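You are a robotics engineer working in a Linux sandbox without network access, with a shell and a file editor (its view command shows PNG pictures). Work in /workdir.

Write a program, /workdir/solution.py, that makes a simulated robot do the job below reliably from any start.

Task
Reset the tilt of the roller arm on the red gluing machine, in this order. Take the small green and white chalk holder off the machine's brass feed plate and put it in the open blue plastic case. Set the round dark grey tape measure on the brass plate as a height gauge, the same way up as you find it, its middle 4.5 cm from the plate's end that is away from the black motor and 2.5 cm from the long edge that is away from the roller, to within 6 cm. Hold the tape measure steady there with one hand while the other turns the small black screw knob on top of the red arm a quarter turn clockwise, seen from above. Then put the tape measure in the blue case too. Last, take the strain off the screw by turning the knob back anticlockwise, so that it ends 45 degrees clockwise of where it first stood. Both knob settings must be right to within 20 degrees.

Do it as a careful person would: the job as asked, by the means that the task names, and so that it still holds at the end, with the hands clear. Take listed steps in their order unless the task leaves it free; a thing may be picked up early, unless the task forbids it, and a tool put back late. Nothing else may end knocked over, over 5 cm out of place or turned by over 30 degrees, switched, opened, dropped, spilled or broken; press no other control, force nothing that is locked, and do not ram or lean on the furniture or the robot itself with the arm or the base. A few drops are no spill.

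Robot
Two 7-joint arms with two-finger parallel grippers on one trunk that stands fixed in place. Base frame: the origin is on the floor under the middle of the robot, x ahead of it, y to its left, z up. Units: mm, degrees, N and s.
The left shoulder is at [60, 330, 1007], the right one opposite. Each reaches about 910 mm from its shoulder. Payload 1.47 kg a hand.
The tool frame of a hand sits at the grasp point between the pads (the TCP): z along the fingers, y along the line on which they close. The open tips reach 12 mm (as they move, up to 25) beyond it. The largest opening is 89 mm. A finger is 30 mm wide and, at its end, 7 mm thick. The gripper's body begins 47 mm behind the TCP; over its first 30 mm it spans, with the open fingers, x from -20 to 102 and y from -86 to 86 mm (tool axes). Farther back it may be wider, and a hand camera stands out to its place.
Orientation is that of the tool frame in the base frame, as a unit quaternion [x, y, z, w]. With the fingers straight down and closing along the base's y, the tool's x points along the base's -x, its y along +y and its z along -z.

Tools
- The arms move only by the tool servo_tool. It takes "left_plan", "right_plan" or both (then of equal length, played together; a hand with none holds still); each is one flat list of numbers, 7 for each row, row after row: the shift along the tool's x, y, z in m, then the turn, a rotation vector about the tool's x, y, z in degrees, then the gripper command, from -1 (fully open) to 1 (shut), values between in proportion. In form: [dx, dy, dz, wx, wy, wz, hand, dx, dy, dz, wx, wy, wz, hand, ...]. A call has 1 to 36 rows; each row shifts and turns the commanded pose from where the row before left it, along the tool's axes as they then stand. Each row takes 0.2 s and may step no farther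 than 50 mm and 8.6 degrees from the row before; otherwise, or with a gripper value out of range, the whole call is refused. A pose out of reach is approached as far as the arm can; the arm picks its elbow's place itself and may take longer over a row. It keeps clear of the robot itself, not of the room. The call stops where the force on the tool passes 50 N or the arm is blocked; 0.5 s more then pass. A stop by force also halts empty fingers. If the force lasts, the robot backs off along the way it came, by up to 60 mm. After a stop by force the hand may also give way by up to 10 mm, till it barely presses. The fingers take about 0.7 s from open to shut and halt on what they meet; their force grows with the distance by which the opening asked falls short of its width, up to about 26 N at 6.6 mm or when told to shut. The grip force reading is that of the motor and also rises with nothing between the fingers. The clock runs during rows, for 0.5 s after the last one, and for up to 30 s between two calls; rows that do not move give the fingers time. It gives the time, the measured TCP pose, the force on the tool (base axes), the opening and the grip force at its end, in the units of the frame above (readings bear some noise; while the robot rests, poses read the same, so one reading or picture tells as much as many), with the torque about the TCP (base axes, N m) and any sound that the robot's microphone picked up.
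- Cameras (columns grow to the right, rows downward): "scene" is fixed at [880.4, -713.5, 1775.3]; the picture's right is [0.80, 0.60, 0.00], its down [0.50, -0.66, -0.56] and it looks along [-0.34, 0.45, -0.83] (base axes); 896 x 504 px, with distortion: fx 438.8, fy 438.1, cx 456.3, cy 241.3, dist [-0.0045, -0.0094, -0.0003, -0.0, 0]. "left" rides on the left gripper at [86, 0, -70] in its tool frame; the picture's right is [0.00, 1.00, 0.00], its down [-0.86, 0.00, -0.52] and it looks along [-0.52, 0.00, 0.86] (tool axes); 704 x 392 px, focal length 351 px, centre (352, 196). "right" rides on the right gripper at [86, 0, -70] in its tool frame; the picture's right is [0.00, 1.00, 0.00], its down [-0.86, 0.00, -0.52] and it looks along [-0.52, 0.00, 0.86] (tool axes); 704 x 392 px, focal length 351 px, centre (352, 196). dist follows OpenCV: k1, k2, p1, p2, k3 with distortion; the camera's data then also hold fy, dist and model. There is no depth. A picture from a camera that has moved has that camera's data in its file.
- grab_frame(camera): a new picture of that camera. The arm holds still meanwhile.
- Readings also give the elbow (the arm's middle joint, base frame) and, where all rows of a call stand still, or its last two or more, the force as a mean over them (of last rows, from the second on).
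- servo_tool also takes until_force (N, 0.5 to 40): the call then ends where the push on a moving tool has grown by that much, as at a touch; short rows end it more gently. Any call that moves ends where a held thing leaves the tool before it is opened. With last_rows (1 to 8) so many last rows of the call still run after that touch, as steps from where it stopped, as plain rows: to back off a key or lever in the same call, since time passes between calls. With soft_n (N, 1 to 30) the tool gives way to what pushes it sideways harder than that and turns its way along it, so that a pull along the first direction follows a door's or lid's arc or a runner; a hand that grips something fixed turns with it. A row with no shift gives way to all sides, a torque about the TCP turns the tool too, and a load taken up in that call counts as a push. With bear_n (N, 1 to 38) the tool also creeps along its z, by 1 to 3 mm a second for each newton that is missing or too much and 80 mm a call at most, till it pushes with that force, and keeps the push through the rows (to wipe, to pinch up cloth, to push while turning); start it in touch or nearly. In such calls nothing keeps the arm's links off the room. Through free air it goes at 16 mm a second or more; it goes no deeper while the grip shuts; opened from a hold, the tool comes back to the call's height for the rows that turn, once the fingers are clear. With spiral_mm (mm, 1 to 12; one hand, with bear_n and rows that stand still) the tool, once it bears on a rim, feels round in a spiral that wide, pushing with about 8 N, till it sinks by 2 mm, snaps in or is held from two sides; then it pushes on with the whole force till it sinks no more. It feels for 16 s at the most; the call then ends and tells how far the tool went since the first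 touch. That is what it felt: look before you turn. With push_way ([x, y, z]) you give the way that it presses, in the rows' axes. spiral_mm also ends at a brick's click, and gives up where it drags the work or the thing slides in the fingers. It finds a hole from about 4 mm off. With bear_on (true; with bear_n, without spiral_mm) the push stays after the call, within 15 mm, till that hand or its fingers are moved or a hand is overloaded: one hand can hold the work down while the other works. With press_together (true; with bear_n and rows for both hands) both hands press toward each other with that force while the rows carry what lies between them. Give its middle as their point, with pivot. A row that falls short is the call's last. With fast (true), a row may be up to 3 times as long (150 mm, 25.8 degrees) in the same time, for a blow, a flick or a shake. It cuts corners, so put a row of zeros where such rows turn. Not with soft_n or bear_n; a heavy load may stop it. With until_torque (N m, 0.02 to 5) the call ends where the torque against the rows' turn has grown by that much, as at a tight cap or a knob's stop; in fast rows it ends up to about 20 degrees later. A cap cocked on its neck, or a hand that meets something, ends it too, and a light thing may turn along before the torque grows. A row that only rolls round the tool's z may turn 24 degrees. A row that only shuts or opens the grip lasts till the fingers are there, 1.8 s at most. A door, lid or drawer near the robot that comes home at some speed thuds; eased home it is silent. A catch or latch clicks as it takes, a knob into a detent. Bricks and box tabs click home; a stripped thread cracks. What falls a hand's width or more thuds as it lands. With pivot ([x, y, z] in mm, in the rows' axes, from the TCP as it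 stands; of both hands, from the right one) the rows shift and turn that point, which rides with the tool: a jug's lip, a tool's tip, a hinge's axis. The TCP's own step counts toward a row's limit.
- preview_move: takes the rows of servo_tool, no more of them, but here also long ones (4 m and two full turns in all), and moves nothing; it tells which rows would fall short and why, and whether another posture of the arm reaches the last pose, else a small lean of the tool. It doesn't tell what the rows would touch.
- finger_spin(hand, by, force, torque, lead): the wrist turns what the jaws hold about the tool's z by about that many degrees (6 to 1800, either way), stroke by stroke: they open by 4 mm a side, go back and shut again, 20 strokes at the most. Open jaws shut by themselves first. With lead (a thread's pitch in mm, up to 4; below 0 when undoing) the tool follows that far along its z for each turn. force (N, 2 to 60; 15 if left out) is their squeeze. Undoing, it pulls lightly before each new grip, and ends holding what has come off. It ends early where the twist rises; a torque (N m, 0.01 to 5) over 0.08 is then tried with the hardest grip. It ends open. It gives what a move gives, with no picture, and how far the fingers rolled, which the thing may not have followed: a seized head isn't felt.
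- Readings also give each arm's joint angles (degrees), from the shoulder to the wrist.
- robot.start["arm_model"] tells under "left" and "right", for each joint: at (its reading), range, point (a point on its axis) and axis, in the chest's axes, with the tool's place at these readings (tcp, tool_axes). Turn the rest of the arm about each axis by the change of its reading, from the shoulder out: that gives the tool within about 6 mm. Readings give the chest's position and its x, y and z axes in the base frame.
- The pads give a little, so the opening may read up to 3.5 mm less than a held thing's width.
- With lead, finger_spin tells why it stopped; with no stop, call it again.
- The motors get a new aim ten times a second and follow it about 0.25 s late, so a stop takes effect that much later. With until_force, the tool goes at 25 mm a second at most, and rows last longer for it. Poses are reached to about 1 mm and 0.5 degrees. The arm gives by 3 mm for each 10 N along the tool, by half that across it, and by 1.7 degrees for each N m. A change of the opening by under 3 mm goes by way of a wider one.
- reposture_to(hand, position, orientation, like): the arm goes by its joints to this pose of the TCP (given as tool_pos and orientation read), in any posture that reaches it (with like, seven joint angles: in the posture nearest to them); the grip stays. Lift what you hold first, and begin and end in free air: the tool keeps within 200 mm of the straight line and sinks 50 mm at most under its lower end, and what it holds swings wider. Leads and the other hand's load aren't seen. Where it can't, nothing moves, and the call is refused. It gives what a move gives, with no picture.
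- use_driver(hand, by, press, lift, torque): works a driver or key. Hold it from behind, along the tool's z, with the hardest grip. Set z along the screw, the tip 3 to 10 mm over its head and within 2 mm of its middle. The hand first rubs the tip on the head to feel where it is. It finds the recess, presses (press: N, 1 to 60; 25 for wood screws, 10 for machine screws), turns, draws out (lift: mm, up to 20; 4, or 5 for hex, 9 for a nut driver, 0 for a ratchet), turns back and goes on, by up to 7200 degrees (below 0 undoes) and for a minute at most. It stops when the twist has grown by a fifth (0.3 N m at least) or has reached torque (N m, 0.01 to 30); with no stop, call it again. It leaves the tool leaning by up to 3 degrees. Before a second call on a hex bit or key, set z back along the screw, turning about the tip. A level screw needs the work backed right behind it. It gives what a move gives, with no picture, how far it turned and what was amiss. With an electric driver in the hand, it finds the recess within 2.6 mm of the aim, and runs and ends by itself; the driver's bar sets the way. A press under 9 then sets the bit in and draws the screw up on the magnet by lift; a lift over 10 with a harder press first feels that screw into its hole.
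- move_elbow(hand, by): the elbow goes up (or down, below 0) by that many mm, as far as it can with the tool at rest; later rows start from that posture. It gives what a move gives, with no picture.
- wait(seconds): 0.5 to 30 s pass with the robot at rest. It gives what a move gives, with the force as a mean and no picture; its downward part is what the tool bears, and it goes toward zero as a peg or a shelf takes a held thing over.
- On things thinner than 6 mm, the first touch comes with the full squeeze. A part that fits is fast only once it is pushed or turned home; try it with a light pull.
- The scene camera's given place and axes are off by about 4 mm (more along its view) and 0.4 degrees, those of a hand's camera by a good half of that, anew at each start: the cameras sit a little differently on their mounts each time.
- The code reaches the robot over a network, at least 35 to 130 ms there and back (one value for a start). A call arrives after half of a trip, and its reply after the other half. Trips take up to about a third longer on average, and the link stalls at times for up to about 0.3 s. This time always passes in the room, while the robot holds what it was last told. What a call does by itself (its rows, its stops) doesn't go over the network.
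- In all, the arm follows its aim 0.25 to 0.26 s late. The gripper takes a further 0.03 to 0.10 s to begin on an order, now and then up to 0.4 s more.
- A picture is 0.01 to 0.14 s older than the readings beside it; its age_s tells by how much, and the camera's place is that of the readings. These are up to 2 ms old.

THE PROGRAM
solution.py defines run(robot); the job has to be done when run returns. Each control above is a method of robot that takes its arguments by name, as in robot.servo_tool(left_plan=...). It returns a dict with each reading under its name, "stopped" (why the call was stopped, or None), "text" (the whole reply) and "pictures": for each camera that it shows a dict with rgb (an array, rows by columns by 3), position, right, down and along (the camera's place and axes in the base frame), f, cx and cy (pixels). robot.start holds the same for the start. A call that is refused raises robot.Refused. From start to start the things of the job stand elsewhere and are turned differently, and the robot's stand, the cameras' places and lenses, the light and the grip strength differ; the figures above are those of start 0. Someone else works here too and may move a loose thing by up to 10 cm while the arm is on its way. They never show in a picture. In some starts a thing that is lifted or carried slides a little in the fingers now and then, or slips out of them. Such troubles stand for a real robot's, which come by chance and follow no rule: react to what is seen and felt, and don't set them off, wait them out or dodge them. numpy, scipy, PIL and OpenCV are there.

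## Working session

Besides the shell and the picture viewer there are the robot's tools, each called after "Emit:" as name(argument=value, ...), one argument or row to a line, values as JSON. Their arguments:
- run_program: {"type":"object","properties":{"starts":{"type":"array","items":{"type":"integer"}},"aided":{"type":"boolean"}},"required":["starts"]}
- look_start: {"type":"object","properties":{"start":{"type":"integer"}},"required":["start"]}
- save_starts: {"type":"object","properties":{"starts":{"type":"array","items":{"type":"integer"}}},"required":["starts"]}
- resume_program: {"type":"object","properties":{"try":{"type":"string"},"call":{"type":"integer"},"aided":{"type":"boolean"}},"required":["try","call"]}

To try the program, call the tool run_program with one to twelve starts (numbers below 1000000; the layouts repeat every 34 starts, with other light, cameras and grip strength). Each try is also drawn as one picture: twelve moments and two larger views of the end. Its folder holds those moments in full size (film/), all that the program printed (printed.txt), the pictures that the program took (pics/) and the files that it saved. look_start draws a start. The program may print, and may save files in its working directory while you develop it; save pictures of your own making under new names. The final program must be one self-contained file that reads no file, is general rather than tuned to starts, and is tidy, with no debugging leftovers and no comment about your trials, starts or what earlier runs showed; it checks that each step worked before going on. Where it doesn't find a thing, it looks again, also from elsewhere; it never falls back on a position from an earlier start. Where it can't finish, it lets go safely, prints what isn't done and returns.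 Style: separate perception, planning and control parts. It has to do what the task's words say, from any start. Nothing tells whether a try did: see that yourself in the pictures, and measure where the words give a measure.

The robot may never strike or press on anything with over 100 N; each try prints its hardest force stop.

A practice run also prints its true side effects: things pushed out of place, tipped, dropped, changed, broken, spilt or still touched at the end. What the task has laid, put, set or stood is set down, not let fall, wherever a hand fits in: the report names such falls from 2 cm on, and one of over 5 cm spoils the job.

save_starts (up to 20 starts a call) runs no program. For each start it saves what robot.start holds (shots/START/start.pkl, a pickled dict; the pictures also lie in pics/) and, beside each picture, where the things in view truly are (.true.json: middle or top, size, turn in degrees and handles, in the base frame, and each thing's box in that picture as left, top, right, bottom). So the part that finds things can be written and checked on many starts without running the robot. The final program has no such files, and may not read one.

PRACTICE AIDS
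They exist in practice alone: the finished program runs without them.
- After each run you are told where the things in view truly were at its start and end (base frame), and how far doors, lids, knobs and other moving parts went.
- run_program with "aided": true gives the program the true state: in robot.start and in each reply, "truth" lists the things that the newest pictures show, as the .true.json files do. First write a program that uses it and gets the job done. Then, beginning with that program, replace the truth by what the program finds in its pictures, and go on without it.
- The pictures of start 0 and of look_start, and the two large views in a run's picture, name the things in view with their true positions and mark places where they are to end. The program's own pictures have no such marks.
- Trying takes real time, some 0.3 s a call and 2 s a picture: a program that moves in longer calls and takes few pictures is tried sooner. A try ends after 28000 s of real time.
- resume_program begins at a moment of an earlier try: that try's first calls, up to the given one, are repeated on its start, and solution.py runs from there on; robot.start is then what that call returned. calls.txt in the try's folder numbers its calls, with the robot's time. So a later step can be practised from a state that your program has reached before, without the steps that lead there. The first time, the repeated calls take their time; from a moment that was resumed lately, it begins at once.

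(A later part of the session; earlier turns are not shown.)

```bash
cd /workdir && cat dev/p2_perception.py
```

```text
# ======================================================================================================
# Perception
# ======================================================================================================

Sighting = namedtuple("Sighting", "pose score")


def best_of(candidates):
    """The candidate with the highest score, or None."""
    return max(filter(None, candidates), key=lambda candidate: candidate.score, default=None)


def ramp(value, low, high):
    return np.clip((value - low) / (high - low), 0, 1)


def redness(r, g, b):
    return ramp((r - np.maximum(g, b)) / (r + 20), 0.35, 0.5)


def brassiness(r, g, b):
    return ramp((np.minimum(r, g) - b) / (g + 20), 0.15, 0.3) * ramp(g / (r + 1), 0.68, 0.78)


def blueness(r, g, b):
    return ramp((b - r) / (b + 30), 0.2, 0.6)


def greenness(r, g, b):
    return ramp((g - np.maximum(r, b)) / (g + 30), 0.0, 0.2)


def lightness(r, g, b):
    return np.log(np.minimum(np.minimum(r, g), b) + 15)


def darkness(r, g, b):
    return 1 - ramp(np.maximum(np.maximum(r, g), b), 75, 110)


def greyness(r, g, b):
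    top = np.maximum(np.maximum(r, g), b)
    return 1 - ramp((top - np.minimum(np.minimum(r, g), b)) / (top + 30), 0.18, 0.33)


def dullness(r, g, b):
    return greyness(r, g, b) * (1 - ramp(np.maximum(np.maximum(r, g), b), 140, 200))


class View:
    """A picture with its camera. `hidden` lists groups of points whose hulls cover the room in it."""

    def __init__(self, picture, hidden=()):
        axes = np.column_stack([picture[key] for key in ("right", "down", "along")])
        self.given = self.pose = Pose(picture["position"], Rotation.from_matrix(axes).as_matrix())
        self.focal = np.array([picture["f"], picture.get("fy", picture["f"])])
        self.centre = np.array([picture["cx"], picture["cy"]])
        self.radial = picture.get("dist", (0, 0))[:2]
        self.raw = np.ascontiguousarray(picture["rgb"], np.uint8)
        self.rgb = cv2.GaussianBlur(self.raw.astype(np.float32), (0, 0), 0.7)
        free = np.ones(self.raw.shape[:2], np.uint8)
        for points in hidden:
            ahead = points[self.pose.local(points)[:, 2] > 10]
            cv2.fillConvexPoly(free, cv2.convexHull(self.project(ahead).astype(np.int32)), 0)
        self.free = cv2.erode(free, np.ones((13, 13), np.uint8))

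    def remount(self, mount):
        self.pose = self.given @ mount

    def project(self, points):
        local = self.pose.local(points)
        flat = local[..., :2] / np.maximum(local[..., 2:], 1.0)
        r2 = np.minimum(np.sum(flat * flat, -1, keepdims=True), 2.0)
        return self.centre + self.focal * flat * (1 + self.radial[0] * r2 + self.radial[1] * r2 * r2)

    @staticmethod
    def _pick(image, pixels, method):
        at = np.clip(pixels - 0.5, -9, 9999).astype(np.float32)
        picked = cv2.remap(image, at.reshape(-1, pixels.shape[-2], 2), None, method)
        return picked.reshape(pixels.shape[:-1] + image.shape[2:])

    def colours(self, pixels):
        return self._pick(self.rgb, pixels, cv2.INTER_LINEAR)

    def shows(self, pixels):
        return self._pick(self.free, pixels, cv2.INTER_NEAREST) > 0


def calibrate_mount(views):
    """How a hand camera sits on its mount, from the features that its pictures have in common."""
    sift, matcher = cv2.SIFT_create(1500), cv2.BFMatcher()
    features = []
    for view in views:
        keys, descriptors = sift.detectAndCompute(cv2.cvtColor(view.raw, cv2.COLOR_RGB2GRAY), view.free)
        if len(keys) > 20:
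            flat = (np.array([key.pt for key in keys]) + 0.25 - view.centre) / view.focal
            features.append((view.given, unit(np.c_[flat, np.ones(len(flat))]), descriptors))

    def misses(mount, a, rays_a, b, rays_b):
        a, b = a @ mount, b @ mount
        return 350 * np.sum(unit(np.cross(b.p - a.p, rays_a @ a.R.T)) * (rays_b @ b.R.T), 1)

    def as_mount(x):
        return Pose(x[:3], turn(x[3:], 1))

    pairs = []
    for (a, rays_a, marks_a), (b, rays_b, marks_b) in itertools.combinations(features, 2):
        same = np.array([(m.queryIdx, m.trainIdx) for m, n in matcher.knnMatch(marks_a, marks_b, 2)
                         if m.distance < 0.7 * n.distance])
        if a.distance(b) > 40 and len(same) >= 15:
            same = same[np.abs(misses(Pose(), a, rays_a[same[:, 0]], b, rays_b[same[:, 1]])) < 8]
            pairs.append((a, rays_a[same[:, 0]], b, rays_b[same[:, 1]]))

    def residuals(x):
        mount = as_mount(x)
        return np.concatenate([misses(mount, *pair) for pair in pairs] + [x * np.repeat([0.2, 1.6], 3)])

    return as_mount(least_squares(residuals, np.zeros(6), loss="cauchy", f_scale=0.4).x)


def scan(views, pattern, frame, xs, ys, yaws, count=1):
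    """The best places of a colour pattern on the grid xs by ys of the frame, each with its best yaw.

    The pattern is given `at(feature, points)`, the mean of a colour feature over some points of its shape.
    """
    step, maps = xs[1] - xs[0], {}

    def level(feature, z, pad):
        if (feature, z, pad) not in maps:
            gx, gy = np.meshgrid(*(a[0] + step * np.arange(-pad, len(a) + pad) for a in (xs, ys)))
            points = frame(np.stack([gx, gy, np.full(gx.shape, z)], -1))
            total, weight = np.zeros(gx.shape, np.float32), np.zeros(gx.shape, np.float32)
            for view in views:
                pixels = view.project(points)
                shown = view.shows(pixels)
                total += shown * feature(*np.moveaxis(view.colours(pixels), -1, 0))
                weight += shown
            maps[feature, z, pad] = np.stack([total / np.maximum(weight, 1), np.minimum(weight, 1)])
        return maps[feature, z, pad]

    def at(feature, points, yaw):
        pad = int(np.hypot(points[:, 0], points[:, 1]).max() / step) + 1
        cells = pad + np.round(points @ turn(Z, yaw).T[:, :2] / step).astype(int)
        total, shown = sum(level(feature, z, pad)[:, j:j + len(ys), i:i + len(xs)]
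                           for (i, j), z in zip(cells, points[:, 2]))
        return total / np.where(shown >= 0.6 * len(points), shown, np.nan)

    scores = np.nan_to_num([pattern(lambda feature, points: at(feature, points, yaw)) for yaw in yaws], nan=-9)
    found = []
    for _ in range(count):
        k, j, i = np.unravel_index(scores.argmax(), scores.shape)
        found.append(Sighting(frame @ upright((xs[i], ys[j], 0), yaws[k]), float(scores[k, j, i])))
        near = [np.abs(axis - axis[index]) < 6 * step for axis, index in ((ys, j), (xs, i))]
        scores[np.ix_(np.abs(wrap(yaws - yaws[k])) < 25, *near)] = -9
    return found


def pattern_score(views, pattern, pose):
    """How well a colour pattern shows at just this pose."""
    def at(feature, points):
        pixels = [view.project(pose(points)) for view in views]
        values = np.concatenate([feature(*view.colours(px).T)[view.shows(px)] for view, px in zip(views, pixels)])
        return values.mean() if len(values) else 0.0

    return float(pattern(at))


def edge_score(views, outline, pose, reach):
    """A function that tells, from 0 to 1, how well the outline lies on edges at poses near this one."""
    probes = []
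    for view in views:
        segments = outline(pose.local(view.pose.p))
        counts = np.ceil(np.linalg.norm(segments[:, 1] - segments[:, 0], axis=1) / 2).astype(int)
        ways = np.repeat(unit(segments[:, 1] - segments[:, 0]), counts, axis=0)
        points = np.vstack([a + (b - a) * (np.arange(n)[:, None] + 0.5) / n for (a, b), n in zip(segments, counts)])
        pixels = view.project(pose(points))
        across = reach * unit(view.project(pose(points + ways)) - pixels + 1e-9)[:, ::-1] * (1, -1)
        shown = view.shows(pixels + across) & view.shows(pixels - across)
        if shown.mean() > 0.3:
            probes.append((view, points[shown], across[shown]))

    def score(near):
        strengths = [np.zeros(1)]
        for view, points, across in probes:
            pixels = view.project(near(points))
            a, b = view.colours(np.stack([pixels + across, pixels - across]))
            strengths.append(np.tanh(np.linalg.norm(a - b, axis=1) / (0.3 * np.mean(a + b, 1) + 15)))
        return float(np.concatenate(strengths).mean())

    return score


def fit(views, outline, pose, shifts=(X, Y), axes=(Z,), reaches=(3.0, 1.5, 1.0)):
    """Shift the pose along some ways and turn it about some axes till the outline lies on the pictures' edges."""
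    size = np.linalg.norm(outline(500 * Z), axis=-1).max()
    pixel = np.mean([view.pose.distance(pose) / view.focal[0] for view in views])
    zoom, free = max(1.0, 0.5 / pixel), len(shifts) + len(axes)

    def moved(x):
        return Pose(pose.p + x[:len(shifts)] @ shifts, turn(x[len(shifts):] @ axes, np.degrees(1 / size)) @ pose.R)

    for reach in zoom * np.array(reaches):
        score = edge_score(views, outline, pose, reach)
        simplex = np.vstack([np.zeros(free), np.eye(free) * reach * pixel])
        best = minimize(lambda x: -score(moved(x)), np.zeros(free), method="Nelder-Mead",
                        options=dict(initial_simplex=simplex, xatol=0.05, fatol=1e-4))
        pose = moved(best.x)
    return Sighting(pose, edge_score(views, outline, pose, 2 * zoom)(pose))


def span(half, step):
    return np.arange(-half, half + step / 2, step)


def machine_pattern(at):
    """A red arm in line with a bare roller, and brass beside that."""
    arm, cross_arm = grid(range(145, 280, 22), (40, 58), 48), grid(170, (-45, 5, 20), 39)
    plate, roller = grid(range(-75, 80, 30), (-20, 0), 0), grid(range(-60, 100, 30), 49, 48)
    return (at(redness, arm) + 0.5 * at(redness, cross_arm) + at(brassiness, plate) - at(redness, roller)
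            - at(redness, plate) - at(brassiness, grid(range(-75, 80, 30), -50, 0))
            - 0.5 * at(redness, grid(range(165, 180, 10), (-30, -18), 85)))


def case_pattern(at):
    """A blue rectangle with no blue round it."""
    rim = np.vstack([grid((-44, 44), span(50, 25), 12), grid(span(22, 22), (-52, 52), 12)])
    sides = [grid(s * 64, span(50, 25), 12) for s in (-1, 1)] + [grid(span(44, 22), s * 72, 12) for s in (-1, 1)]
    return at(blueness, rim) - sum(at(blueness, side) for side in sides) / 2


def tape_pattern(at):
    """A grey band with a light button and light caps, on the black table."""
    button = at(lightness, Tape.BUTTON + grid((-3, 3), (-3, 3), 0))
    crown = np.vstack([grid(x, (-8, 0, 8), z) for x, z in ((-18, 30), (-8, 34), (2, 34))])
    band = at(lightness, crown)
    caps = np.minimum(*(at(lightness, grid((-10, 0, 10), y, 24)) for y in (-18, 18)))
    around = ring(np.zeros(3), 55 * X, 40 * Y, 14)
    flanks = np.maximum(*(at(lightness, grid((-20, 0, 20), y, 24)) for y in (-32, 32)))
    steps = np.minimum([button - band, 1.5 * (band - at(lightness, around)), caps - flanks], 0.8)
    return (steps.min(0) + steps.mean(0)) / 2 * at(greyness, crown) * at(darkness, around) ** 2


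def shaded_tape_pattern(at):
    """A dull grey band with a light button, on brass or in the case."""
    crown = np.vstack([grid(x, (-9, 0, 9), z) for x, z in ((-29, 19), (-18, 30), (-8, 34), (2, 34))])
    body = np.vstack([crown, grid(29, (-12, 12), 19), grid(14, (-12, 12), 30)])
    button = at(lightness, Tape.BUTTON + grid((-3, 3), (-3, 3), 0)) - at(lightness, crown)
    around = np.vstack([grid((-25, 0, 25), (-27, 27), 19), grid((-48, 48), (-8, 8), 0)])
    steps = np.minimum([button, at(dullness, body) - at(dullness, around)], 0.8)
    return (steps.min(0) + steps.mean(0)) / 2 * at(dullness, crown)


def rolled_tape_pattern(at):
    """A grey band, lighter than the black table or duller than anything else round it."""
    band = np.vstack([grid(x, (-10, 0, 10), z) for x, z in ((-22, 24), (-8, 32), (8, 32), (22, 24))])
    sides = [grid((-20, 0, 20), y, 24) for y in (-29, 29)] + [grid(x, (-10, 0, 10), 0) for x in (-50, 50)]
    on_black = np.mean([np.minimum(at(lightness, band) - at(lightness, side), 0.6) for side in sides], 0)
    around = np.vstack(sides)
    return at(greyness, band) * np.maximum(1.5 * on_black * at(darkness, around),
                                           at(dullness, band) - at(dullness, around))


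def lying_tape_pattern(at):
    """A light grey disc in a dark grey ring."""
    cap, rim = ring(17 * Z, 23 * X, 23 * Y), ring(15 * Z, 30.5 * X, 30.5 * Y)
    steps = [at(lightness, inner) - at(lightness, outer) for inner, outer in zip(np.split(cap, 4), np.split(rim, 4))]
    return (np.min(steps, 0) + np.mean(steps, 0)) * at(greyness, cap) * at(greyness, rim)


def green_bar_pattern(at):
    """A plain green side of the chalk holder."""
    along = span(21, 7)
    around = np.vstack([grid(along, (-13, 13), 5.5), grid((-33, 33), (-3, 3), 5.5)])
    return at(greenness, grid(span(24, 8), (-3, 0, 3), 5.5)) - 1.5 * at(greenness, around)


def chalk_pattern(at):
    """A white strip in a green frame. Glare may wash out one of the frame's long sides."""
    along = span(21, 7)
    strip = grid(along, 0, 5.5)
    sides, ends = [grid(along, y, 5.5) for y in (-5.3, 5.3)], [grid(x, (-2, 0, 2), 5.5) for x in (-26.3, 26.3)]
    green = np.mean([at(greenness, border) for border in sides + ends], 0) - at(greenness, strip)
    ridge = at(lightness, strip) - np.max([at(lightness, border) for border in sides + ends], 0)
    return np.minimum(2 * green, ridge + 0.2) + 0.3 * (2 * green + ridge)


def find_machine(views, shoulder):
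    """Search the arm's reach for the red machine with its brass plate, at any bench height."""
    found = [scan(views, machine_pattern, Pose((*shoulder[:2], z)), np.arange(200, 1000, 12.0), span(800, 12),
                  np.arange(0, 360, 8))[0] for z in shoulder[2] - np.arange(40, 250, 40)]
    best = best_of(found)
    return best.pose if best.score > 1.0 else None


def fit_machine(views, rough):
    """Fit the machine's edges, starting from the colour pattern's best place at each of several yaws."""
    def hint(frame, yaws):
        return scan(views, machine_pattern, frame, span(40, 4), span(40, 4), yaws)[0]

    def refined(pose):
        pose = fit(views, Machine.outline, pose, shifts=(X, Y, Z), reaches=(7, 3.5, 1.8)).pose
        score = edge_score(views, Machine.outline, pose, 2.0)
        pose = max((pose.shifted(pose.R @ (x * X)) for x in span(40, 1.5)), key=score)
        return fit(views, Machine.outline, pose, shifts=(X, Y, Z), reaches=(2.5, 1.5, 1))

    middle = best_of(hint(rough.shifted(z * Z), span(12, 2)) for z in span(80, 10)).pose
    return best_of(refined(hint(middle, np.array([yaw])).pose) for yaw in span(9, 3))


def fit_knob(view, rough):
    """The knob's pose. Its yaw is that of some lobe."""
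    plain = fit([view], lambda eye: Knob.outline(eye, lobes=0), rough, reaches=(5, 3)).pose
    starts = [plain @ upright((0, 0, 0), yaw) for yaw in np.linspace(0, Knob.PERIOD, 6, endpoint=False)]
    best = best_of(fit([view], Knob.outline, start, reaches=(2, 1.2)) for start in starts)
    return best.pose if best.score > 0.55 and best.pose.distance(rough) < 10 else None


def point_chalk(views, pose):
    """Turn the holder's pose end for end if the white chalk tip shows at its other end."""
    def tip_score(either):
        light = pattern_score(views, lambda at: at(lightness, grid((30, 32, 34), (-2, 0, 2), 4)), either)
        return edge_score(views, Chalk.tip_outline, either, 1.5)(either) + 0.7 * min(light, np.log(150))

    return max((pose, pose @ upright((0, 0, 0), 180)), key=tip_score)


def blade_score(views, tape):
    """From 1, where the blade's yellow end shows just as the pose has it, to -1; 0 if it would face away."""
    lines = tape(Tape.BLADE + grid(0, span(6, 2), span(10, 1)).reshape(7, -1, 3))
    scores = []
    for view in views:
        if unit(tape.local(view.pose.p) - Tape.BLADE)[0] > 0.4:
            yellow = brassiness(*np.moveaxis(view.colours(view.project(lines)), -1, 0)).mean(0)
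            scores.append(min(1, 5 * np.max(yellow[5:-5] - np.maximum(yellow[:-10], yellow[10:])) - 1))
    return max(-1, *scores) if scores else 0


def has_rolled(views, tape):
    """Whether the blade shows on top of a tape measure that otherwise looks upright."""
    return any(blade_score(views, tape @ Pose(R=turn(Z, yaw) @ turn(Y, -roll))) > 0.3
               for yaw in (0, 180) for roll in range(94, 150, 12))


Looks = namedtuple("Looks", "step yaws pattern_needed edges_needed")
LOOKS = {Case: Looks(4.0, np.arange(0, 180, 8), 0.45, 0.75),
         Chalk: Looks(1.3, np.arange(0, 180, 4), 0.5, 0.55),
         Tape: Looks(2.5, np.arange(0, 360, 12), 0.15, 0.6)}


def search(views, shape, pattern, frame, half_x, half_y):
    """The best sighting of a thing that rests on a patch round the origin of the frame, or None."""
    looks = LOOKS[shape]
    hints = scan(views, pattern, frame.shifted(shape.RISE * Z), span(half_x, looks.step), span(half_y, looks.step),
                 looks.yaws, count=2 if shape is Case else 6)
    found = []
    for hint in hints:
        if hint.score > looks.pattern_needed:
            pixel = np.mean([view.pose.distance(hint.pose) / view.focal[0] for view in views])
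            pose, edges = fit(views, shape.outline, hint.pose, reaches=(max(2.5, looks.step / pixel), 1.5, 1))
            colours = pattern_score(views, pattern, pose)
            if edges > looks.edges_needed and colours > looks.pattern_needed:
                found.append(Sighting(pose, edges + 0.3 * colours))
    return best_of(found)


def find(views, shape, scene, middle, half):
    """The pose of a loose thing on any surface within `half` of the middle, or None."""
    patterns = {Case: case_pattern, Chalk: chalk_pattern, Tape: tape_pattern}
    patches = [(views, patterns[shape], Pose((*middle[:2], scene.table)), half, half)]
    if shape is not Case:
        patterns[Tape] = shaded_tape_pattern
        machine = scene.machine
        near_side = [view for view in views if shape is Tape or machine.local(view.pose.p)[1] < 50]
        far_side = [view for view in views if shape is Tape or machine.local(view.pose.p)[1] > 50]
        raised = [(near_side, machine, 110, 42), (far_side, machine @ Pose(Machine.FAR_PLATE), 110, 28)]
        if Case in scene.things:
            raised.append((views, scene.things[Case], *Case.INSIDE))
        patches += [(some, patterns[shape], frame, x, y) for some, frame, x, y in raised
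                    if some and np.all(np.abs(frame.local(middle)[:2]) < (x + half, y + half))]
    found = [search(some, shape, *patch) for some, *patch in patches]
    if found[0] and not scene.is_open_table(found[0].pose.p, shape):
        found.pop(0)
    best = best_of(seen for seen in found if seen and scene.could_rest(shape, seen.pose))
    if best and shape is Chalk:
        return point_chalk(views, best.pose)
    return None if not best or shape is Tape and has_rolled(views, best.pose) else best.pose


Rest = namedtuple("Rest", "pattern rise yaws turns")      # a way to lie, and the turns that its pattern leaves open
RESTS = {Chalk: [Rest(chalk_pattern, Chalk.RISE, np.arange(0, 180, 4), [np.eye(3)]),
                 Rest(green_bar_pattern, Chalk.RISE, np.arange(0, 180, 6), [turn(X, 180)])],
         Tape: [Rest(rolled_tape_pattern, Tape.RISE, np.arange(0, 180, 12),
                     [turn(Z, yaw) @ turn(Y, roll) for yaw in (0, 180) for roll in range(0, 360, 15)]),
                Rest(lying_tape_pattern, Tape.SPAN[1][1], np.zeros(1),
                     [turn(Z, yaw) @ turn(X, roll) for yaw in range(0, 360, 15) for roll in (90, -90)])]}


def likeness(views, shape, pose):
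    """The pose with how well it explains the pictures."""
    blade = blade_score(views, pose) if shape is Tape else 0
    return Sighting(pose, edge_score(views, shape.outline, pose, 2.0)(pose) + 0.08 * blade)


def range_in(views, shape, rest, hint, eye):
    """The best full pose along the line of sight from the eye through the hint."""
    ray = (eye - hint.p) / (eye - hint.p)[2]
    starts = []
    for R in rest.turns:
        score = edge_score(views, shape.outline, hint @ Pose(R=R), 4.0)
        pose = max((Pose(hint.p + up * ray, hint.R @ R) for up in span(32, 4)), key=score)
        starts.append(Sighting(pose, score(pose) + (0.08 * blade_score(views, pose) if shape is Tape else 0)))
    axes = (Z, hint.R[:, 1]) if shape is Chalk else (X, Y, Z)
    return best_of(likeness(views, shape, fit(views, shape.outline, start.pose, (X, Y, Z), axes, (5, 3, 1.5)).pose)
                   for start in sorted(starts, key=lambda start: start.score)[-4:])


def find_fallen(views, shape, scene, middle, half, plain):
    """The pose of a thing that may lie any way up at any level, or None. It takes two pictures or more.

    `plain` is its pose, if any, supposing that it stands as usual; that one is kept unless another is better.
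    """
    looks, hints = LOOKS[shape], []
    steps = span(half, max(looks.step, half / 200))
    for view, rest, level in itertools.product(views, RESTS[shape], scene.table + np.array([5, 35, Machine.RISE])):
        hint, = scan([view], rest.pattern, Pose((*middle[:2], level + rest.rise)), steps, steps, rest.yaws)
        if hint.score > looks.pattern_needed:
            hints.append((hint, rest, view.pose.p))
    found = [range_in(views, shape, rest, hint.pose, eye)
             for hint, rest, eye in sorted(hints, key=lambda item: -item[0].score)[:4]]
    best = best_of(seen for seen in found if seen.score > looks.edges_needed and scene.could_rest(shape, seen.pose))
    if plain and (not best or best.pose.distance(plain) < 6 and best.pose.tilt < 10
                  or likeness(views, shape, plain).score > best.score - 0.02):
        return plain
    if not best:
        return None
    pose = best.pose.shifted(max(0, scene.table - underside(shape, best.pose)) * Z)
    return point_chalk(views, pose) if shape is Chalk else pose


def confirm(view, shape, pose):
    """The pose refined, if the picture shows the thing still there; else None."""
    seen = fit([view], shape.outline, pose, reaches=(4, 2, 1.2))
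    still = seen.pose.distance(pose) < 8 and seen.pose.angle(pose) < 8
    return seen.pose if still and seen.score > LOOKS[shape].edges_needed - 0.08 else None
```

```bash
cd /workdir && cat dev/p3_planning.py
```

```text
# ======================================================================================================
# Planning
# ======================================================================================================

Grasp = namedtuple("Grasp", "shape tool opening width held score")    # held: the thing's pose in the tool frame
Spot = namedtuple("Spot", "tool thing score")
HOVER = 65.0        # how far from a thing the hand stops for its last look
EASE = 10.0         # how much the fingers open to let go


class Scene:
    """What is known of the room."""

    def __init__(self, machine):
        self.machine, self.table, self.things = machine, machine.p[2] - Machine.RISE, {}

    def solids(self, without=None):
        table = Box(Pose(), (-2000, 2000), (-2000, 2000), (0, self.table))
        loose = [solid for shape, pose in self.things.items() if shape is not without for solid in shape.solids(pose)]
        return [table] + Machine.solids(self.machine) + loose

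    def under(self, point):
        """The point straight below this one on the first solid surface."""
        line = point - np.arange(0, point[2] - self.table + 4, 2.0)[:, None] * Z
        return line[np.argmax(clearance(line[:, None], Machine.solids(self.machine) + self.solids()[:1]) <= 0)]

    def could_rest(self, shape, pose):
        """Whether a thing could lie so: over the table, and neither in the machine nor afloat."""
        x, y, _ = self.machine.local(pose.p)
        level, solids = underside(shape, pose), Machine.solids(self.machine)
        sunk = clearance(pose.p[None], Machine.parts(self.machine)) < 0 or level < self.table - 6
        afloat = level > self.table + 35 and clearance(pose(shape.POINTS), solids) > 15
        return Machine.TABLE[0][0] < x < Machine.TABLE[0][1] and y > Machine.TABLE[1][0] and not sunk and not afloat

    def is_open_table(self, point, shape):
        """Whether a thing of that shape could rest on the table itself there."""
        point, case = np.array([*point[:2], self.table + 10]), self.things.get(Case)
        in_case = shape is not Case and case and np.all(np.abs(case.local(point)[:2]) < Case.INSIDE)
        return not in_case and Box(self.machine, *Machine.BOARD).distance(point) > -9.5


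def clearance(points, solids, floor=None, cap=40.0):
    """The least distance from the solids of each set of points. The surface at level `floor` is left out."""
    points = np.array(points, float)
    if floor is not None:
        points[..., 2] = np.maximum(points[..., 2], floor + 8)
    flat = points.reshape(-1, 3)
    middle = flat.mean(0)
    spread = np.linalg.norm(flat - middle, axis=1).max()
    least = np.full(points.shape[:-2], cap)
    for solid in solids:
        if solid.distance(middle) < spread + cap:
            least = np.minimum(least, solid.distance(points).min(-1))
    return least


def tool_axes(facing, pitch=0.0, roll=0.0):
    """Fingers down with the camera toward `facing`; the pitch swings the fingers that way."""
    return turn(Z, facing) @ turn(Y, -pitch) @ turn(X, roll) @ np.diag([1.0, -1.0, -1.0])


def lean_and_facing(R):
    axis = np.cross(-Z, R[:, 2])
    lean = np.degrees(np.arctan2(np.linalg.norm(axis), -R[2, 2])) * unit(axis + 1e-12)
    return lean, azimuth(turn(lean, -1) @ R[:, 0])


def between(a, b, step, angle_step):
    """Poses from a to b in small steps; the wrist never rolls round the back."""
    (lean_a, facing_a), (lean_b, facing_b) = lean_and_facing(a.R), lean_and_facing(b.R)
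    swing = np.hypot(np.linalg.norm(lean_b - lean_a), facing_b - facing_a)
    count = int(max(a.distance(b) / step, swing / angle_step)) + 1
    return [Pose(a.p + t * (b.p - a.p),
                 turn(lean_a + t * (lean_b - lean_a), 1) @ tool_axes(facing_a + t * (facing_b - facing_a)))
            for t in np.arange(1, count + 1) / count]


class Arm:
    """What an arm can reach."""
    STRETCH = (205.0, 648.9)                      # of the wrist from the shoulder
    LINKS, CRANK = (297.7, 351.2), 12.75          # upper arm and forearm; the forearm's axis against its line
    HAND, OFFSET = 247.0, 76.0                    # of the TCP from the wrist, along the tool and across it

    def __init__(self, start, side):
        chest = Pose(start["chest position"], np.transpose(start["chest axes"]))
        self.shoulder = chest(start["arm_model"][side]["point"][1])

    def bearing(self, point):
        return azimuth(point - self.shoulder)

    def stretch(self, point, R):
        out = point - self.shoulder
        along = out @ R[:, 2]
        return np.hypot(along - self.HAND, np.sqrt(np.sum(out * out, -1) - along ** 2) - self.OFFSET)

    def reaches(self, point, R, spare=5.0):
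        stretch = self.stretch(point, R)
        return (stretch > self.STRETCH[0]) & (stretch < self.STRETCH[1] - spare)

    def wrist_bend(self, tool):
        """By how much the fingers point below the line of the forearm. Near zero, the wrist winds up."""
        along = tool.R[:, 2]
        across = np.cross(along, heading(self.bearing(tool.p) + 90))
        wrist = tool.p - self.HAND * along - self.OFFSET * across - self.shoulder
        (upper, fore), reach = self.LINKS, np.linalg.norm(wrist)
        fold = np.arccos(np.clip((reach ** 2 + fore ** 2 - upper ** 2) / (2 * reach * fore), -1, 1))
        forearm = np.degrees(np.arccos(wrist[2] / reach) + fold) + self.CRANK
        return 180 - np.degrees(np.arctan2(along @ heading(azimuth(wrist)), -along[2])) - forearm

    def strain(self, tool):
        """A cost for poses that twist the wrist far or nearly straighten it."""
        return self.wrist_roll(tool) / 120 + 2 * ramp(-self.wrist_bend(tool), -20, 0)

    def wrist_roll(self, tool):
        return abs(wrap(lean_and_facing(tool.R)[1] - self.bearing(tool.p)))

    def within_reach(self, tool, spare=4.0):
        """The pose, drawn in toward the shoulder or pushed out as far as needed."""
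        way = heading(self.bearing(tool.p)) * np.sign(np.mean(self.STRETCH) - self.stretch(tool.p, tool.R))
        shifts = np.arange(0, 300, 1.0)[:, None] * way
        return tool.shifted(shifts[np.argmax(self.reaches(tool.p + shifts, tool.R, spare))])


def plan_look(arm, eye, target, points, solids, facing=None, aside=0.0):
    """The tool pose whose camera, at the eye or as near as it safely gets, has the target just above the
    fingers, or by some degrees to their side."""
    up = heading(arm.bearing(target) if facing is None else facing)
    for _ in range(120):
        along = unit(target - eye)
        down = -unit(up - along * (up @ along))
        camera = Pose(eye, np.column_stack([np.cross(down, along), down, along]) @ turn(Y, aside) @ turn(X, -8))
        tool = camera @ Gripper.CAMERA.inverse()
        if not arm.reaches(tool.p, tool.R, spare=14):
            eye = eye + 5 * unit(arm.within_reach(tool, spare=15).p - tool.p + 1e-9)
        elif arm.wrist_bend(tool) < 24:
            eye = eye + 5 * heading(arm.bearing(target))
        elif clearance([tool(points)], solids)[0] < 35:
            eye = eye + 10 * Z
        else:
            return tool
    raise Trouble("there is no place for the camera")


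def plan_route(arm, corners, points, solids, step, low):
    """Poses by way of the corners, raised as far as needed to keep the points, given in the tool frame, clear.
    A low route also sinks as far as it can."""
    start, goal = corners[0], corners[-1]
    line = [start] + [pose for a, b in zip(corners, corners[1:]) for pose in between(a, b, step, 7)]
    ends = clearance([start(points), goal(points)], solids)
    slopes = step * np.abs(np.subtract.outer(*[np.arange(len(line))] * 2))
    levels = np.array([pose.p[2] for pose in line])
    if low:
        levels[1:-1] = min(start.p[2], goal.p[2]) - 150
    for _ in range(80):
        levels = np.max(levels - slopes, axis=1)
        route = [pose if pose in (start, goal) and level == pose.p[2]
                 else arm.within_reach(Pose((*pose.p[:2], level), pose.R), spare=2) for pose, level in zip(line, levels)]
        from_ends = np.array([[pose.distance(start), pose.distance(goal)] for pose in route])
        lack = np.minimum(30, (ends - 2 + 0.2 * from_ends).min(1)) - clearance([pose(points) for pose in route], solids)
        if np.all(lack <= 0):
            return [pose for a, b in zip([start] + route, route + [goal]) if a.distance(b) + a.angle(b) > 0.1
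                    for pose in between(a, b, 1.5 * step, 8)] or [goal]
        levels += np.where(lack > 0, np.maximum(lack, 6), 0)
    raise Trouble("there is no clear way for the hand")


def plan_exit(machine, a, b):
    """The corners that keep a carry between the machine and the table off the rollers."""
    over = [pose for pose in (a, b) if machine.local(pose.p)[0] > -130]
    if len(over) != 1:
        return []
    return [Pose(machine((-170, *machine.local(over[0].p)[1:])), over[0].R)]


def plan_approach(arm, tool, points, solids, floor):
    """Where to hover before going in to the tool pose in a straight line, and that line's clearance."""
    options, across = [], tool.R[:, 1]
    for back in (Z, -tool.R[:, 2], unit(Z - 0.4 * heading(arm.bearing(tool.p))), unit(Z - 0.6 * tool.R[:, 0])):
        back = unit(back - across * (back @ across))
        if arm.reaches(tool.p + HOVER * back, tool.R):
            line = [tool(points) + length * back for length in (0, 6, 12, 20, 30, 45, HOVER)]
            options.append((float(clearance(line, solids, floor, cap=8.0).min()), tool.shifted(HOVER * back)))
    return max(options, key=lambda option: round(option[0], 1), default=(-np.inf, None))


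def plan_lift(arm, tool, points, solids, floor):
    """Two legs that take the points out from under whatever overhangs them, then up."""
    ways = [Z] + [unit(Z + out * heading(yaw)) for out in (0.5, 1.2, 4) for yaw in range(0, 360, 30)]
    options = []
    for way in ways:
        for length in (15, 30):
            corner = tool.shifted(length * way)
            top = arm.within_reach(corner.shifted(HOVER * Z))
            if arm.reaches(corner.p, tool.R, spare=2):
                line = [pose(points) for a, b in ((tool, corner), (corner, top)) for pose in between(a, b, 6, 9)]
                gaps = clearance(line, solids, floor, cap=7.0)
                options.append((gaps.min() + 0.3 * gaps.mean() + way[2] - length / 100, corner, top))
        if options and options[0][0] > 9:
            break
    if not options:
        raise Trouble("the arm cannot lift from there")
    return max(options, key=lambda option: option[0])[1:]


def solids_round(scene, shape):
    """The solids that a hand must avoid at a thing, and the level that it rests on."""
    pose = scene.things[shape]
    floor = pose.p[2] - shape.RISE if shape is Chalk else underside(shape, pose)
    under = np.array([*pose.p[:2], floor + 5])
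    return [solid for solid in scene.solids(without=shape) if solid.distance(under) > 0], floor


def chalk_grasps(arm, scene, least_room, least_pad):
    """Grasps across the holder or from end to end, with that much room and pad area at least; best first."""
    chalk = Chalk.unrolled(scene.things[Chalk])
    solids, floor = solids_round(scene, Chalk)
    (back, front), (left, right), zs = Chalk.SPAN
    heights = np.linspace(*zs, 12)
    ways = [(yaw, right - left, grid(span(24 if chalk.tilt < 5 else 6, 6), 0, 0), (0, -6, 6, -12, 12), 0.0,
             [grid(np.arange(back, 27, 2), y, heights) for y in (left, right)]) for yaw in (0, 180)]
    ways += [(yaw, front - back, grid((front + back) / 2, span(12, 3), 0), (0, -3, 3), 3.0,
              [grid(x, span(5, 2), heights) for x in (back, front)]) for yaw in (90, -90) if chalk.tilt < 5]
    grasps = []
    for yaw, width, aims, rolls, cost, faces in ways:
        facing, tip = wrap(chalk.yaw + yaw), Gripper.tip(width)
        if abs(wrap(facing - arm.bearing(chalk.p))) > 120:
            continue
        for pitch, roll in itertools.product(range(-50, 51, 10), rolls):
            R = tool_axes(facing, pitch, roll)
            places = chalk(aims) - tip * R[:, 2]
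            places[:, 2] = floor + 1.5 - (Gripper.points(width) @ R.T)[:, 2].min()
            places = places[arm.reaches(places, R)]
            if not len(places):
                continue
            on_pads = [(chalk(face) - places[:, None]) @ R for face in faces]
            pad = np.minimum(*(2 * np.sum((np.abs(q[..., 0]) < Gripper.HALF_WIDTH) & (q[..., 2] < tip), 1)
                               for q in on_pads))
            for gap in (7.0, 4.0):
                room = clearance(Gripper.points(width + 2 * gap) @ R.T + places[:, None], solids, floor, cap=gap)
                off_middle = np.linalg.norm((places + tip * R[:, 2] - chalk.p)[:, :2], axis=1)
                scores = (np.minimum(room, 6) + np.minimum(pad, 200) / 50 - cost - off_middle / 20
                          - abs(pitch) / 50 - abs(roll) / 10 - abs(wrap(facing - arm.bearing(chalk.p))) / 150)
                good = (room >= least_room) & (pad >= least_pad)
                if good.any():
                    best = np.argmax(np.where(good, scores, -np.inf))
                    tool = Pose(places[best], R)
                    grasps.append(Grasp(Chalk, tool, width + 2 * gap, width, tool.inverse() @ chalk, scores[best]))
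    return sorted(grasps, key=lambda grasp: -grasp.score)


def plan_drag(arm, scene):
    """Where shut finger tips are to press on the holder, and the shift that takes it to free plate; or None."""
    chalk, machine = Chalk.unrolled(scene.things[Chalk]), scene.machine
    x, y, z = machine.local(chalk.p)
    shift = machine.R @ (np.clip(x, -45, 25) - x, (max(y, 103) if y > 50 else -7) - y, 0)
    if z < -10 or np.linalg.norm(shift) < 6:
        return None
    solids, floor = solids_round(scene, Chalk)
    points, options = Gripper.points(0), []
    leans = [(pitch, 0) for pitch in (10, 20, 30, 40)] + [(0, roll) for roll in range(-30, 31, 5)]
    for yaw, (pitch, roll) in itertools.product(range(0, 360, 30), leans):
        R = tool_axes(wrap(chalk.yaw + yaw), pitch, roll)
        edge = grid(-15 if pitch else (-12, 0, 12), 7 * np.sign(roll), Gripper.tip(0)) @ R.T
        along = np.repeat((0, -12, 12), len(edge))
        places = chalk(along[:, None] * X + Chalk.RISE * Z) - np.tile(edge, (3, 1))
        able = arm.reaches(places, R) & arm.reaches(places + 30 * Z, R) & arm.reaches(places + shift, R)
        if able.any() and arm.wrist_roll(Pose(chalk.p, R)) < 120:
            room = np.minimum(*(clearance(points @ R.T + places[able, None] + by, solids, floor, cap=6.0)
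                                for by in (0, shift)))
            options += [(gap - abs(off) / 10 - (pitch + abs(roll)) / 30, Pose(place, R))
                        for gap, off, place in zip(room, along[able], places[able]) if gap > 1.5]
    return (max(options, key=lambda option: option[0])[1], shift) if options else None


def tape_grasps(arm, scene):
    """Grasps on the tape measure's flat sides or, if it lies on one, from hook to back; best first."""
    tape = scene.things[Tape]
    solids, floor = solids_round(scene, Tape)
    lying = abs(tape.R[2, 1]) > 0.7
    width, across = (np.ptp(Tape.SPAN[0]), tape.R[:, 0]) if lying else (np.ptp(Tape.SPAN[1]), tape.R[:, 1])
    aims = [-5 * tape.R[:, 2]] if lying else [10 * Z, 18 * Z]
    grasps = []
    for side, pitch, aim, gap in itertools.product((1, -1), range(-30, 61, 10), aims, (8.5,) if lying else (14, 7)):
        facing = wrap(azimuth(side * across) + 90)
        R = turn(heading(facing), -np.degrees(np.arcsin(side * across[2]))) @ tool_axes(facing, pitch)
        tool = Pose(tape.p + aim - 5 * R[:, 2], R)
        tool = tool.shifted(max(0, floor + 4 - tool(Gripper.points(width))[:, 2].min()) * Z)
        if arm.reaches(tool.p, R) and arm.wrist_roll(tool) < 120:
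            room = float(clearance(tool(Gripper.points(width + 2 * gap)), solids, floor, cap=8.0))
            score = min(room, gap) + gap / 10 - abs(pitch - 10) / 30 - aim[2] / 10 - arm.strain(tool)
            if room > 1.5:
                grasps.append(Grasp(Tape, tool, width + 2 * gap, width, tool.inverse() @ tape, score))
    return sorted(grasps, key=lambda grasp: -grasp.score)


def plan_rest(arm, scene, grasp):
    """A spot on the free table for the held thing, as nearly upright as the hand can turn it; or None."""
    def pitch_for(up):
        return np.degrees(np.arctan2(up[0], -up[2]))

    wanted = pitch_for(grasp.held.R[:, 2])
    pitch = np.clip(wanted, -30, 60)
    lying = grasp.shape is Tape and abs(grasp.held.R[1, 0]) > 0.7
    if lying and abs(wanted - pitch) > 15:
        pitch = pitch_for(grasp.held.R[:, 1] * np.sign(grasp.tool.R[2] @ grasp.held.R[:, 1]))
    hand = np.vstack([Gripper.points(grasp.width), Gripper.points(grasp.width + EASE)])
    solids, spots = scene.solids(without=grasp.shape), []
    for place, swing in itertools.product(scene.machine(Machine.FREE_TABLE), (0, -50, 50, -85, 85)):
        tool = Pose(place, tool_axes(arm.bearing(place) + swing, pitch))
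        tool = tool.shifted((scene.table - underside(grasp.shape, tool @ grasp.held)) * Z)
        if all(arm.reaches(tool.p + up * Z, tool.R, spare=20) for up in (0, 90)):
            thing = tool @ grasp.held
            room = float(clearance(np.vstack([tool(hand), thing(grasp.shape.POINTS)]), solids[1:], cap=90.0))
            if room > 15 and tool(hand)[:, 2].min() > scene.table + 1:
                cost = tool.distance(grasp.tool) / 300 + thing.tilt / 4 + 2 * arm.strain(tool)
                spots.append(Spot(tool, thing, room / 20 - cost))
    return best_of(spots)


def spots_in_case(arm, case, grasp):
    """For each way to set a held thing down in the case: the tool's axes, and in rows its places,
    their room to the walls, and the points of fingers and thing that are then below the rim."""
    body = grasp.held(grasp.shape.POINTS)
    hand = np.vstack([Gripper.points(grasp.width + EASE), Gripper.points(grasp.width)])
    for yaw, (slope, roll) in itertools.product(range(0, 360, 10), grasp.shape.LEANS):
        R = case.R @ turn(Z, yaw) @ turn(Y, slope) @ turn(X, roll) @ grasp.held.R.T
        if R[2, 2] > -0.6 or not arm.reaches(case.p + 30 * Z, R, spare=-40):
            continue
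        inner = case.R.T @ R
        thing_low, hand_low = (body @ inner[2]).min(), (hand @ inner[2]).min()
        if arm.wrist_roll(Pose(case.p, R)) > 115 or thing_low - hand_low > 4:
            continue
        points = np.vstack([body, hand]) @ inner.T - min(thing_low, hand_low) * Z
        low = points[points[:, 2] < Case.RIM + 6]
        least, most = -Case.INSIDE - low[:, :2].min(0), Case.INSIDE - low[:, :2].max(0)
        if np.any(most - least < 6):
            continue
        inset = np.minimum(6, (most - least) / 2)
        shifts = grid(*np.linspace(least + inset, most - inset, 5).T, 0)
        places = case(shifts - min(thing_low, hand_low) * Z)
        able = arm.reaches(places, R) & arm.reaches(places + 45 * Z, R)
        if able.any():
            cost = abs(slope) / 8 + abs(roll) / 30 + arm.strain(Pose(places[0], R))
            room = np.minimum(shifts[:, :2] - least, most - shifts[:, :2]).min(1)
            yield R, places[able], room[able], case(low + shifts[able, None]), cost


def tape_room(arm, case):
    """A function that tells for sets of points how far the tape measure could stay from them in the case."""
    stands = []
    for pitch in (10, 30, 40):
        held = Pose(14 * Z, tool_axes(0, pitch)).inverse()
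        for R, places, _, _, _ in spots_in_case(arm, case, Grasp(Tape, None, None, 32.0, held, 0)):
            stands += [Pose(place, R) @ held for place in places[::2]]
    stands = {(*np.round(stand.p[:2] / 5), round(stand.yaw / 10) % 18): stand for stand in stands}.values()
    origins = np.array([stand.p[:2] for stand in stands]).reshape(-1, 2)
    axes = np.array([stand.R[:2, :2] for stand in stands]).reshape(-1, 2, 2)

    def room(points):
        local = np.einsum("nskj,kji->nski", points[:, :, None, :2] - origins, axes)
        return (np.abs(local) - np.array(Tape.SPAN)[:2, 1]).max(-1).min(1).max(-1, initial=-99)

    return room


def plan_stow(arm, scene, grasp, room_left=None):
    """The best spot in the case for the held thing, or None. It keeps clear of what is in there or will be."""
    others = [solid for other in (Chalk, Tape) if other is not grasp.shape and other in scene.things
              for solid in other.solids(scene.things[other])]
    axis = grasp.held(grid(np.linspace(*grasp.shape.SPAN[0], 5), 0, 0))
    best = None
    for R, places, room, low, cost in spots_in_case(arm, scene.things[Case], grasp):
        if best and 6 + 4 - cost <= best.score:
            continue
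        apart = room_left(axis @ R.T + places[:, None]) - 6 if room_left else clearance(low, others)
        scores = np.minimum(np.minimum(room, apart), 6) + np.minimum(apart, 16) / 4 - cost
        k = np.argmax(scores)
        if apart[k] > 0 and (not best or scores[k] > best.score):
            best = Spot(Pose(places[k], R), Pose(places[k], R) @ grasp.held, scores[k])
    return best


def plan_stand(arm, scene, grasp, stands):
    """The best of the given poses on the plate for the held tape measure, or None; they come best first."""
    solids, spots = scene.solids(without=Tape), []
    points = Gripper.points(grasp.width + EASE)
    for rank, stand in enumerate(stands):
        for thing in (stand, stand @ upright((0, 0, 0), 180)):
            tool = thing @ grasp.held.inverse()
            if arm.reaches(tool.p, tool.R) and arm.reaches(tool.p + 25 * Z, tool.R) and arm.wrist_roll(tool) < 90:
                room = float(clearance(tool(points), solids, stand.p[2] - Tape.RISE, cap=5.0))
                if room > 1.5:
                    spots.append(Spot(tool, thing, room - rank))
    return best_of(spots)


def plan_pick(arm, scene, shape, grasps, plan_spot):
    """Of the grasps, the best that can be got into and also has a spot to go to; with its hover pose."""
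    solids, floor = solids_round(scene, shape)
    solids += shape.solids(scene.things[shape])
    best, best_score, tried = None, -np.inf, set()
    for grasp in grasps:
        kind = tuple(np.round(grasp.tool.R.ravel(), 2))
        if kind in tried or (best and shape is Chalk and len(tried) >= 8):
            continue
        room, hover = plan_approach(arm, grasp.tool, Gripper.points(grasp.opening), solids, floor)
        if room > 1.5:
            tried.add(kind)
            spot = plan_spot(grasp)
            if spot and grasp.score + spot.score + min(room, 4) > best_score:
                best, best_score = (grasp, hover), grasp.score + spot.score + min(room, 4)
    return best


def gauge_stand(machine, holder, x):
    """The pose of the tape measure at x along the plate, edge on to the arm that is to hold it."""
    middle = machine((x, Machine.LANE, Tape.RISE))
    return upright(middle, holder.bearing(middle))


def plan_pinch(arm, tape):
    """The pose in which the outstretched arm has its finger tips farthest along the tape measure's sides,
    and how far along that is."""
    facing = tape.yaw + 180 * (abs(wrap(tape.yaw - arm.bearing(tape.p))) > 90)
    R, way = tool_axes(wrap(facing), 66), heading(facing)
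    places = tape.p - 2 * Z - np.arange(25, 250, 0.25)[:, None] * way
    tool = Pose(places[np.argmax(arm.reaches(places, R, spare=0.3))], R)
    if not arm.reaches(tool.p, R, spare=0):
        return tool, -np.inf
    return tool, float(np.max((tool(Gripper.finger(32, 1)) - tape.p) @ way)) + Tape.SPAN[0][1]


def plan_gauge(machine, holder):
    """The stand nearest to the asked one at which the holding hand gets a good pinch, or the last safe one."""
    for x in np.arange(Machine.GAUGE[0], Machine.LAST_STAND - 0.1, -1):
        stand = gauge_stand(machine, holder, x)
        if plan_pinch(holder, stand)[1] >= 11:
            break
    return stand


def plan_stroke(arm, knob, angle):
    """Poses that turn the knob clockwise by the angle, about its upright axis."""
    middle = arm.bearing(knob.p) + 6
    facings = np.linspace(middle + angle / 2, middle - angle / 2, int(abs(angle) / 3) + 2)
    for pitch in (50, 55, 60, 65):
        poses = [Pose(knob(2 * Z), tool_axes(facing, pitch)) for facing in facings]
        if all(arm.reaches(pose.p + up * Z, pose.R) for pose in poses for up in (0, HOVER)):
            return poses
    raise Trouble("the knob is out of reach")
```

```bash
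cd /workdir && cat dev/p4_control.py
```

```text
# ======================================================================================================
# Control
# ======================================================================================================

class Hand:
    """Moves one arm and its gripper, and keeps their newest readings."""
    POSTURE = (30.0, 0.0, 80.0, 0.0, 50.0, 0.0)       # of the joints after the first: elbow up, wrist straight

    def __init__(self, robot, side):
        self.robot, self.side, self.arm = robot, side, Arm(robot.start, side)
        bearing = 35 if side == "left" else -5        # it rests high above everything, in front of its shoulder
        self.rest = Pose(self.arm.shoulder + 380 * heading(bearing) + 190 * Z, tool_axes(bearing, 20))
        self.command = -1.0
        self.mount = Pose()
        self.load = None                              # the Grasp, while a thing is held
        self._read(robot.start)

    def _read(self, reply):
        side = self.side
        self.pose = Pose(reply[side + "_tool_pos"], Rotation.from_quat(reply[side + "_orientation"]).as_matrix())
        self.opening, self.joints = reply[side + "_opening"], reply[side + "_joint angles"]
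        return reply.get("stopped")

    def _servo(self, rows, **options):
        plan = [float(value) for row in rows for value in (*row, self.command)]
        return self._read(self.robot.servo_tool(**{self.side + "_plan": plan}, **options))

    def _play(self, poses, **options):
        """Go through closely spaced poses. Returns why the arm was stopped, or None."""
        while poses:
            poses = between(self.pose, poses[0], 48, 8) + poses[1:]
            steps = [a.inverse() @ b for a, b in zip([self.pose] + poses, poses[:36])]
            stopped = self._servo([(*step.p / 1000, *Rotation.from_matrix(step.R).as_rotvec(degrees=True))
                                   for step in steps], **options)
            if stopped:
                return stopped
            poses = poses[36:]
        return None

    @property
    def points(self):
        return np.vstack([Gripper.points(self.opening)] + self._load_points())

    def _load_points(self):
        return [self.load.held(self.load.shape.POINTS)] if self.load else []

    def has_load(self):
        """Whether the fingers still stand apart by about the held thing's width."""
        self._read(self.robot.wait(seconds=0.5))
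        return self.opening > min(self.load.width - 5, 20)

    def _check(self, stopped):
        if self.load and (stopped or self.opening < self.load.width - 4) and not self.has_load():
            shape, self.load = self.load.shape, None
            for rise in (20, 40):
                self._play([self.arm.within_reach(self.pose.shifted(rise * Z))])
            raise Slip(shape)

    def follow(self, poses):
        stopped = self._play(poses)
        self._check(stopped)
        if stopped:
            raise Trouble(f"the {self.side} arm was stopped: {stopped}")
        if self.pose.distance(poses[-1]) > 8 or self.pose.angle(poses[-1]) > 5:
            raise Trouble(f"the {self.side} arm fell short of its aim")

    def move(self, goal, step=20.0):
        self.follow(between(self.pose, goal, step, 7))

    def settle(self, goal):
        """Move, and make up for what the arm misses."""
        for _ in range(3):
            if self.pose.distance(goal) > 1.0 or self.pose.angle(goal) > 0.6:
                self.move(goal, step=10)

    def feel(self, goal, force, step=4.0):
        """Move slowly to the goal. Returns whether the hand touched something first."""
        stopped = self._play(between(self.pose, goal, step, 2), until_force=force)
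        self._check(stopped)
        return bool(stopped)

    def slide(self, shift, force):
        """Move sideways while pressing down with the force."""
        self._play(between(self.pose, self.pose.shifted(shift), 2.5, 2), bear_n=force,
                   push_way=(self.pose.R.T @ -Z).tolist())

    def travel(self, goal, solids, via=()):
        """Go over the solids to the goal, low and slowly with a load."""
        if 15 < abs(self.joints[2]) < 75:             # an elbow left out to the side lets the shoulder wind up
            self._read(self.robot.move_elbow(hand=self.side, by=100))
        self.follow(plan_route(self.arm, [self.pose, *via, goal], self.points, solids,
                               step=20 if self.load else 32, low=bool(self.load)))

    @property
    def is_wound_up(self):
        """Whether joints that share an axis have turned far against each other, toward their ends."""
        return abs(self.joints[0] - self.arm.bearing(self.pose.p)) > 55 or max(np.abs(self.joints[2:7:2])) > 150

    def swing(self, goal):
        """Go by the joints, through free air only."""
        like = [self.arm.bearing(goal.p), *self.POSTURE]
        try:
            stopped = self._read(self.robot.reposture_to(
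                hand=self.side, position=goal.p.tolist(), like=like,
                orientation=Rotation.from_matrix(goal.R).as_quat().tolist()))
        except self.robot.Refused as refusal:
            stopped = str(refusal)
        if stopped:
            raise Trouble(f"the {self.side} arm could not swing over: {stopped}")

    def open(self, width):
        self.load = None
        command = float(np.clip(1 - 2 * width / Gripper.WIDEST, -1, 1))
        if command != self.command or abs(self.opening - width) > 2:
            self.command = command
            self._servo([np.zeros(6)] * 2)

    def shut(self):
        """Shut the fingers; returns the width of what they met."""
        self.command = 1.0
        self._servo([np.zeros(6)] * 3)
        return self.opening

    def look(self):
        hidden = [Gripper.finger(self.opening, side) for side in (1, -1)] + self._load_points()
        view = View(self.robot.grab_frame(camera=self.side)["pictures"][self.side], [self.pose(p) for p in hidden])
        view.remount(self.mount)
        return view
```

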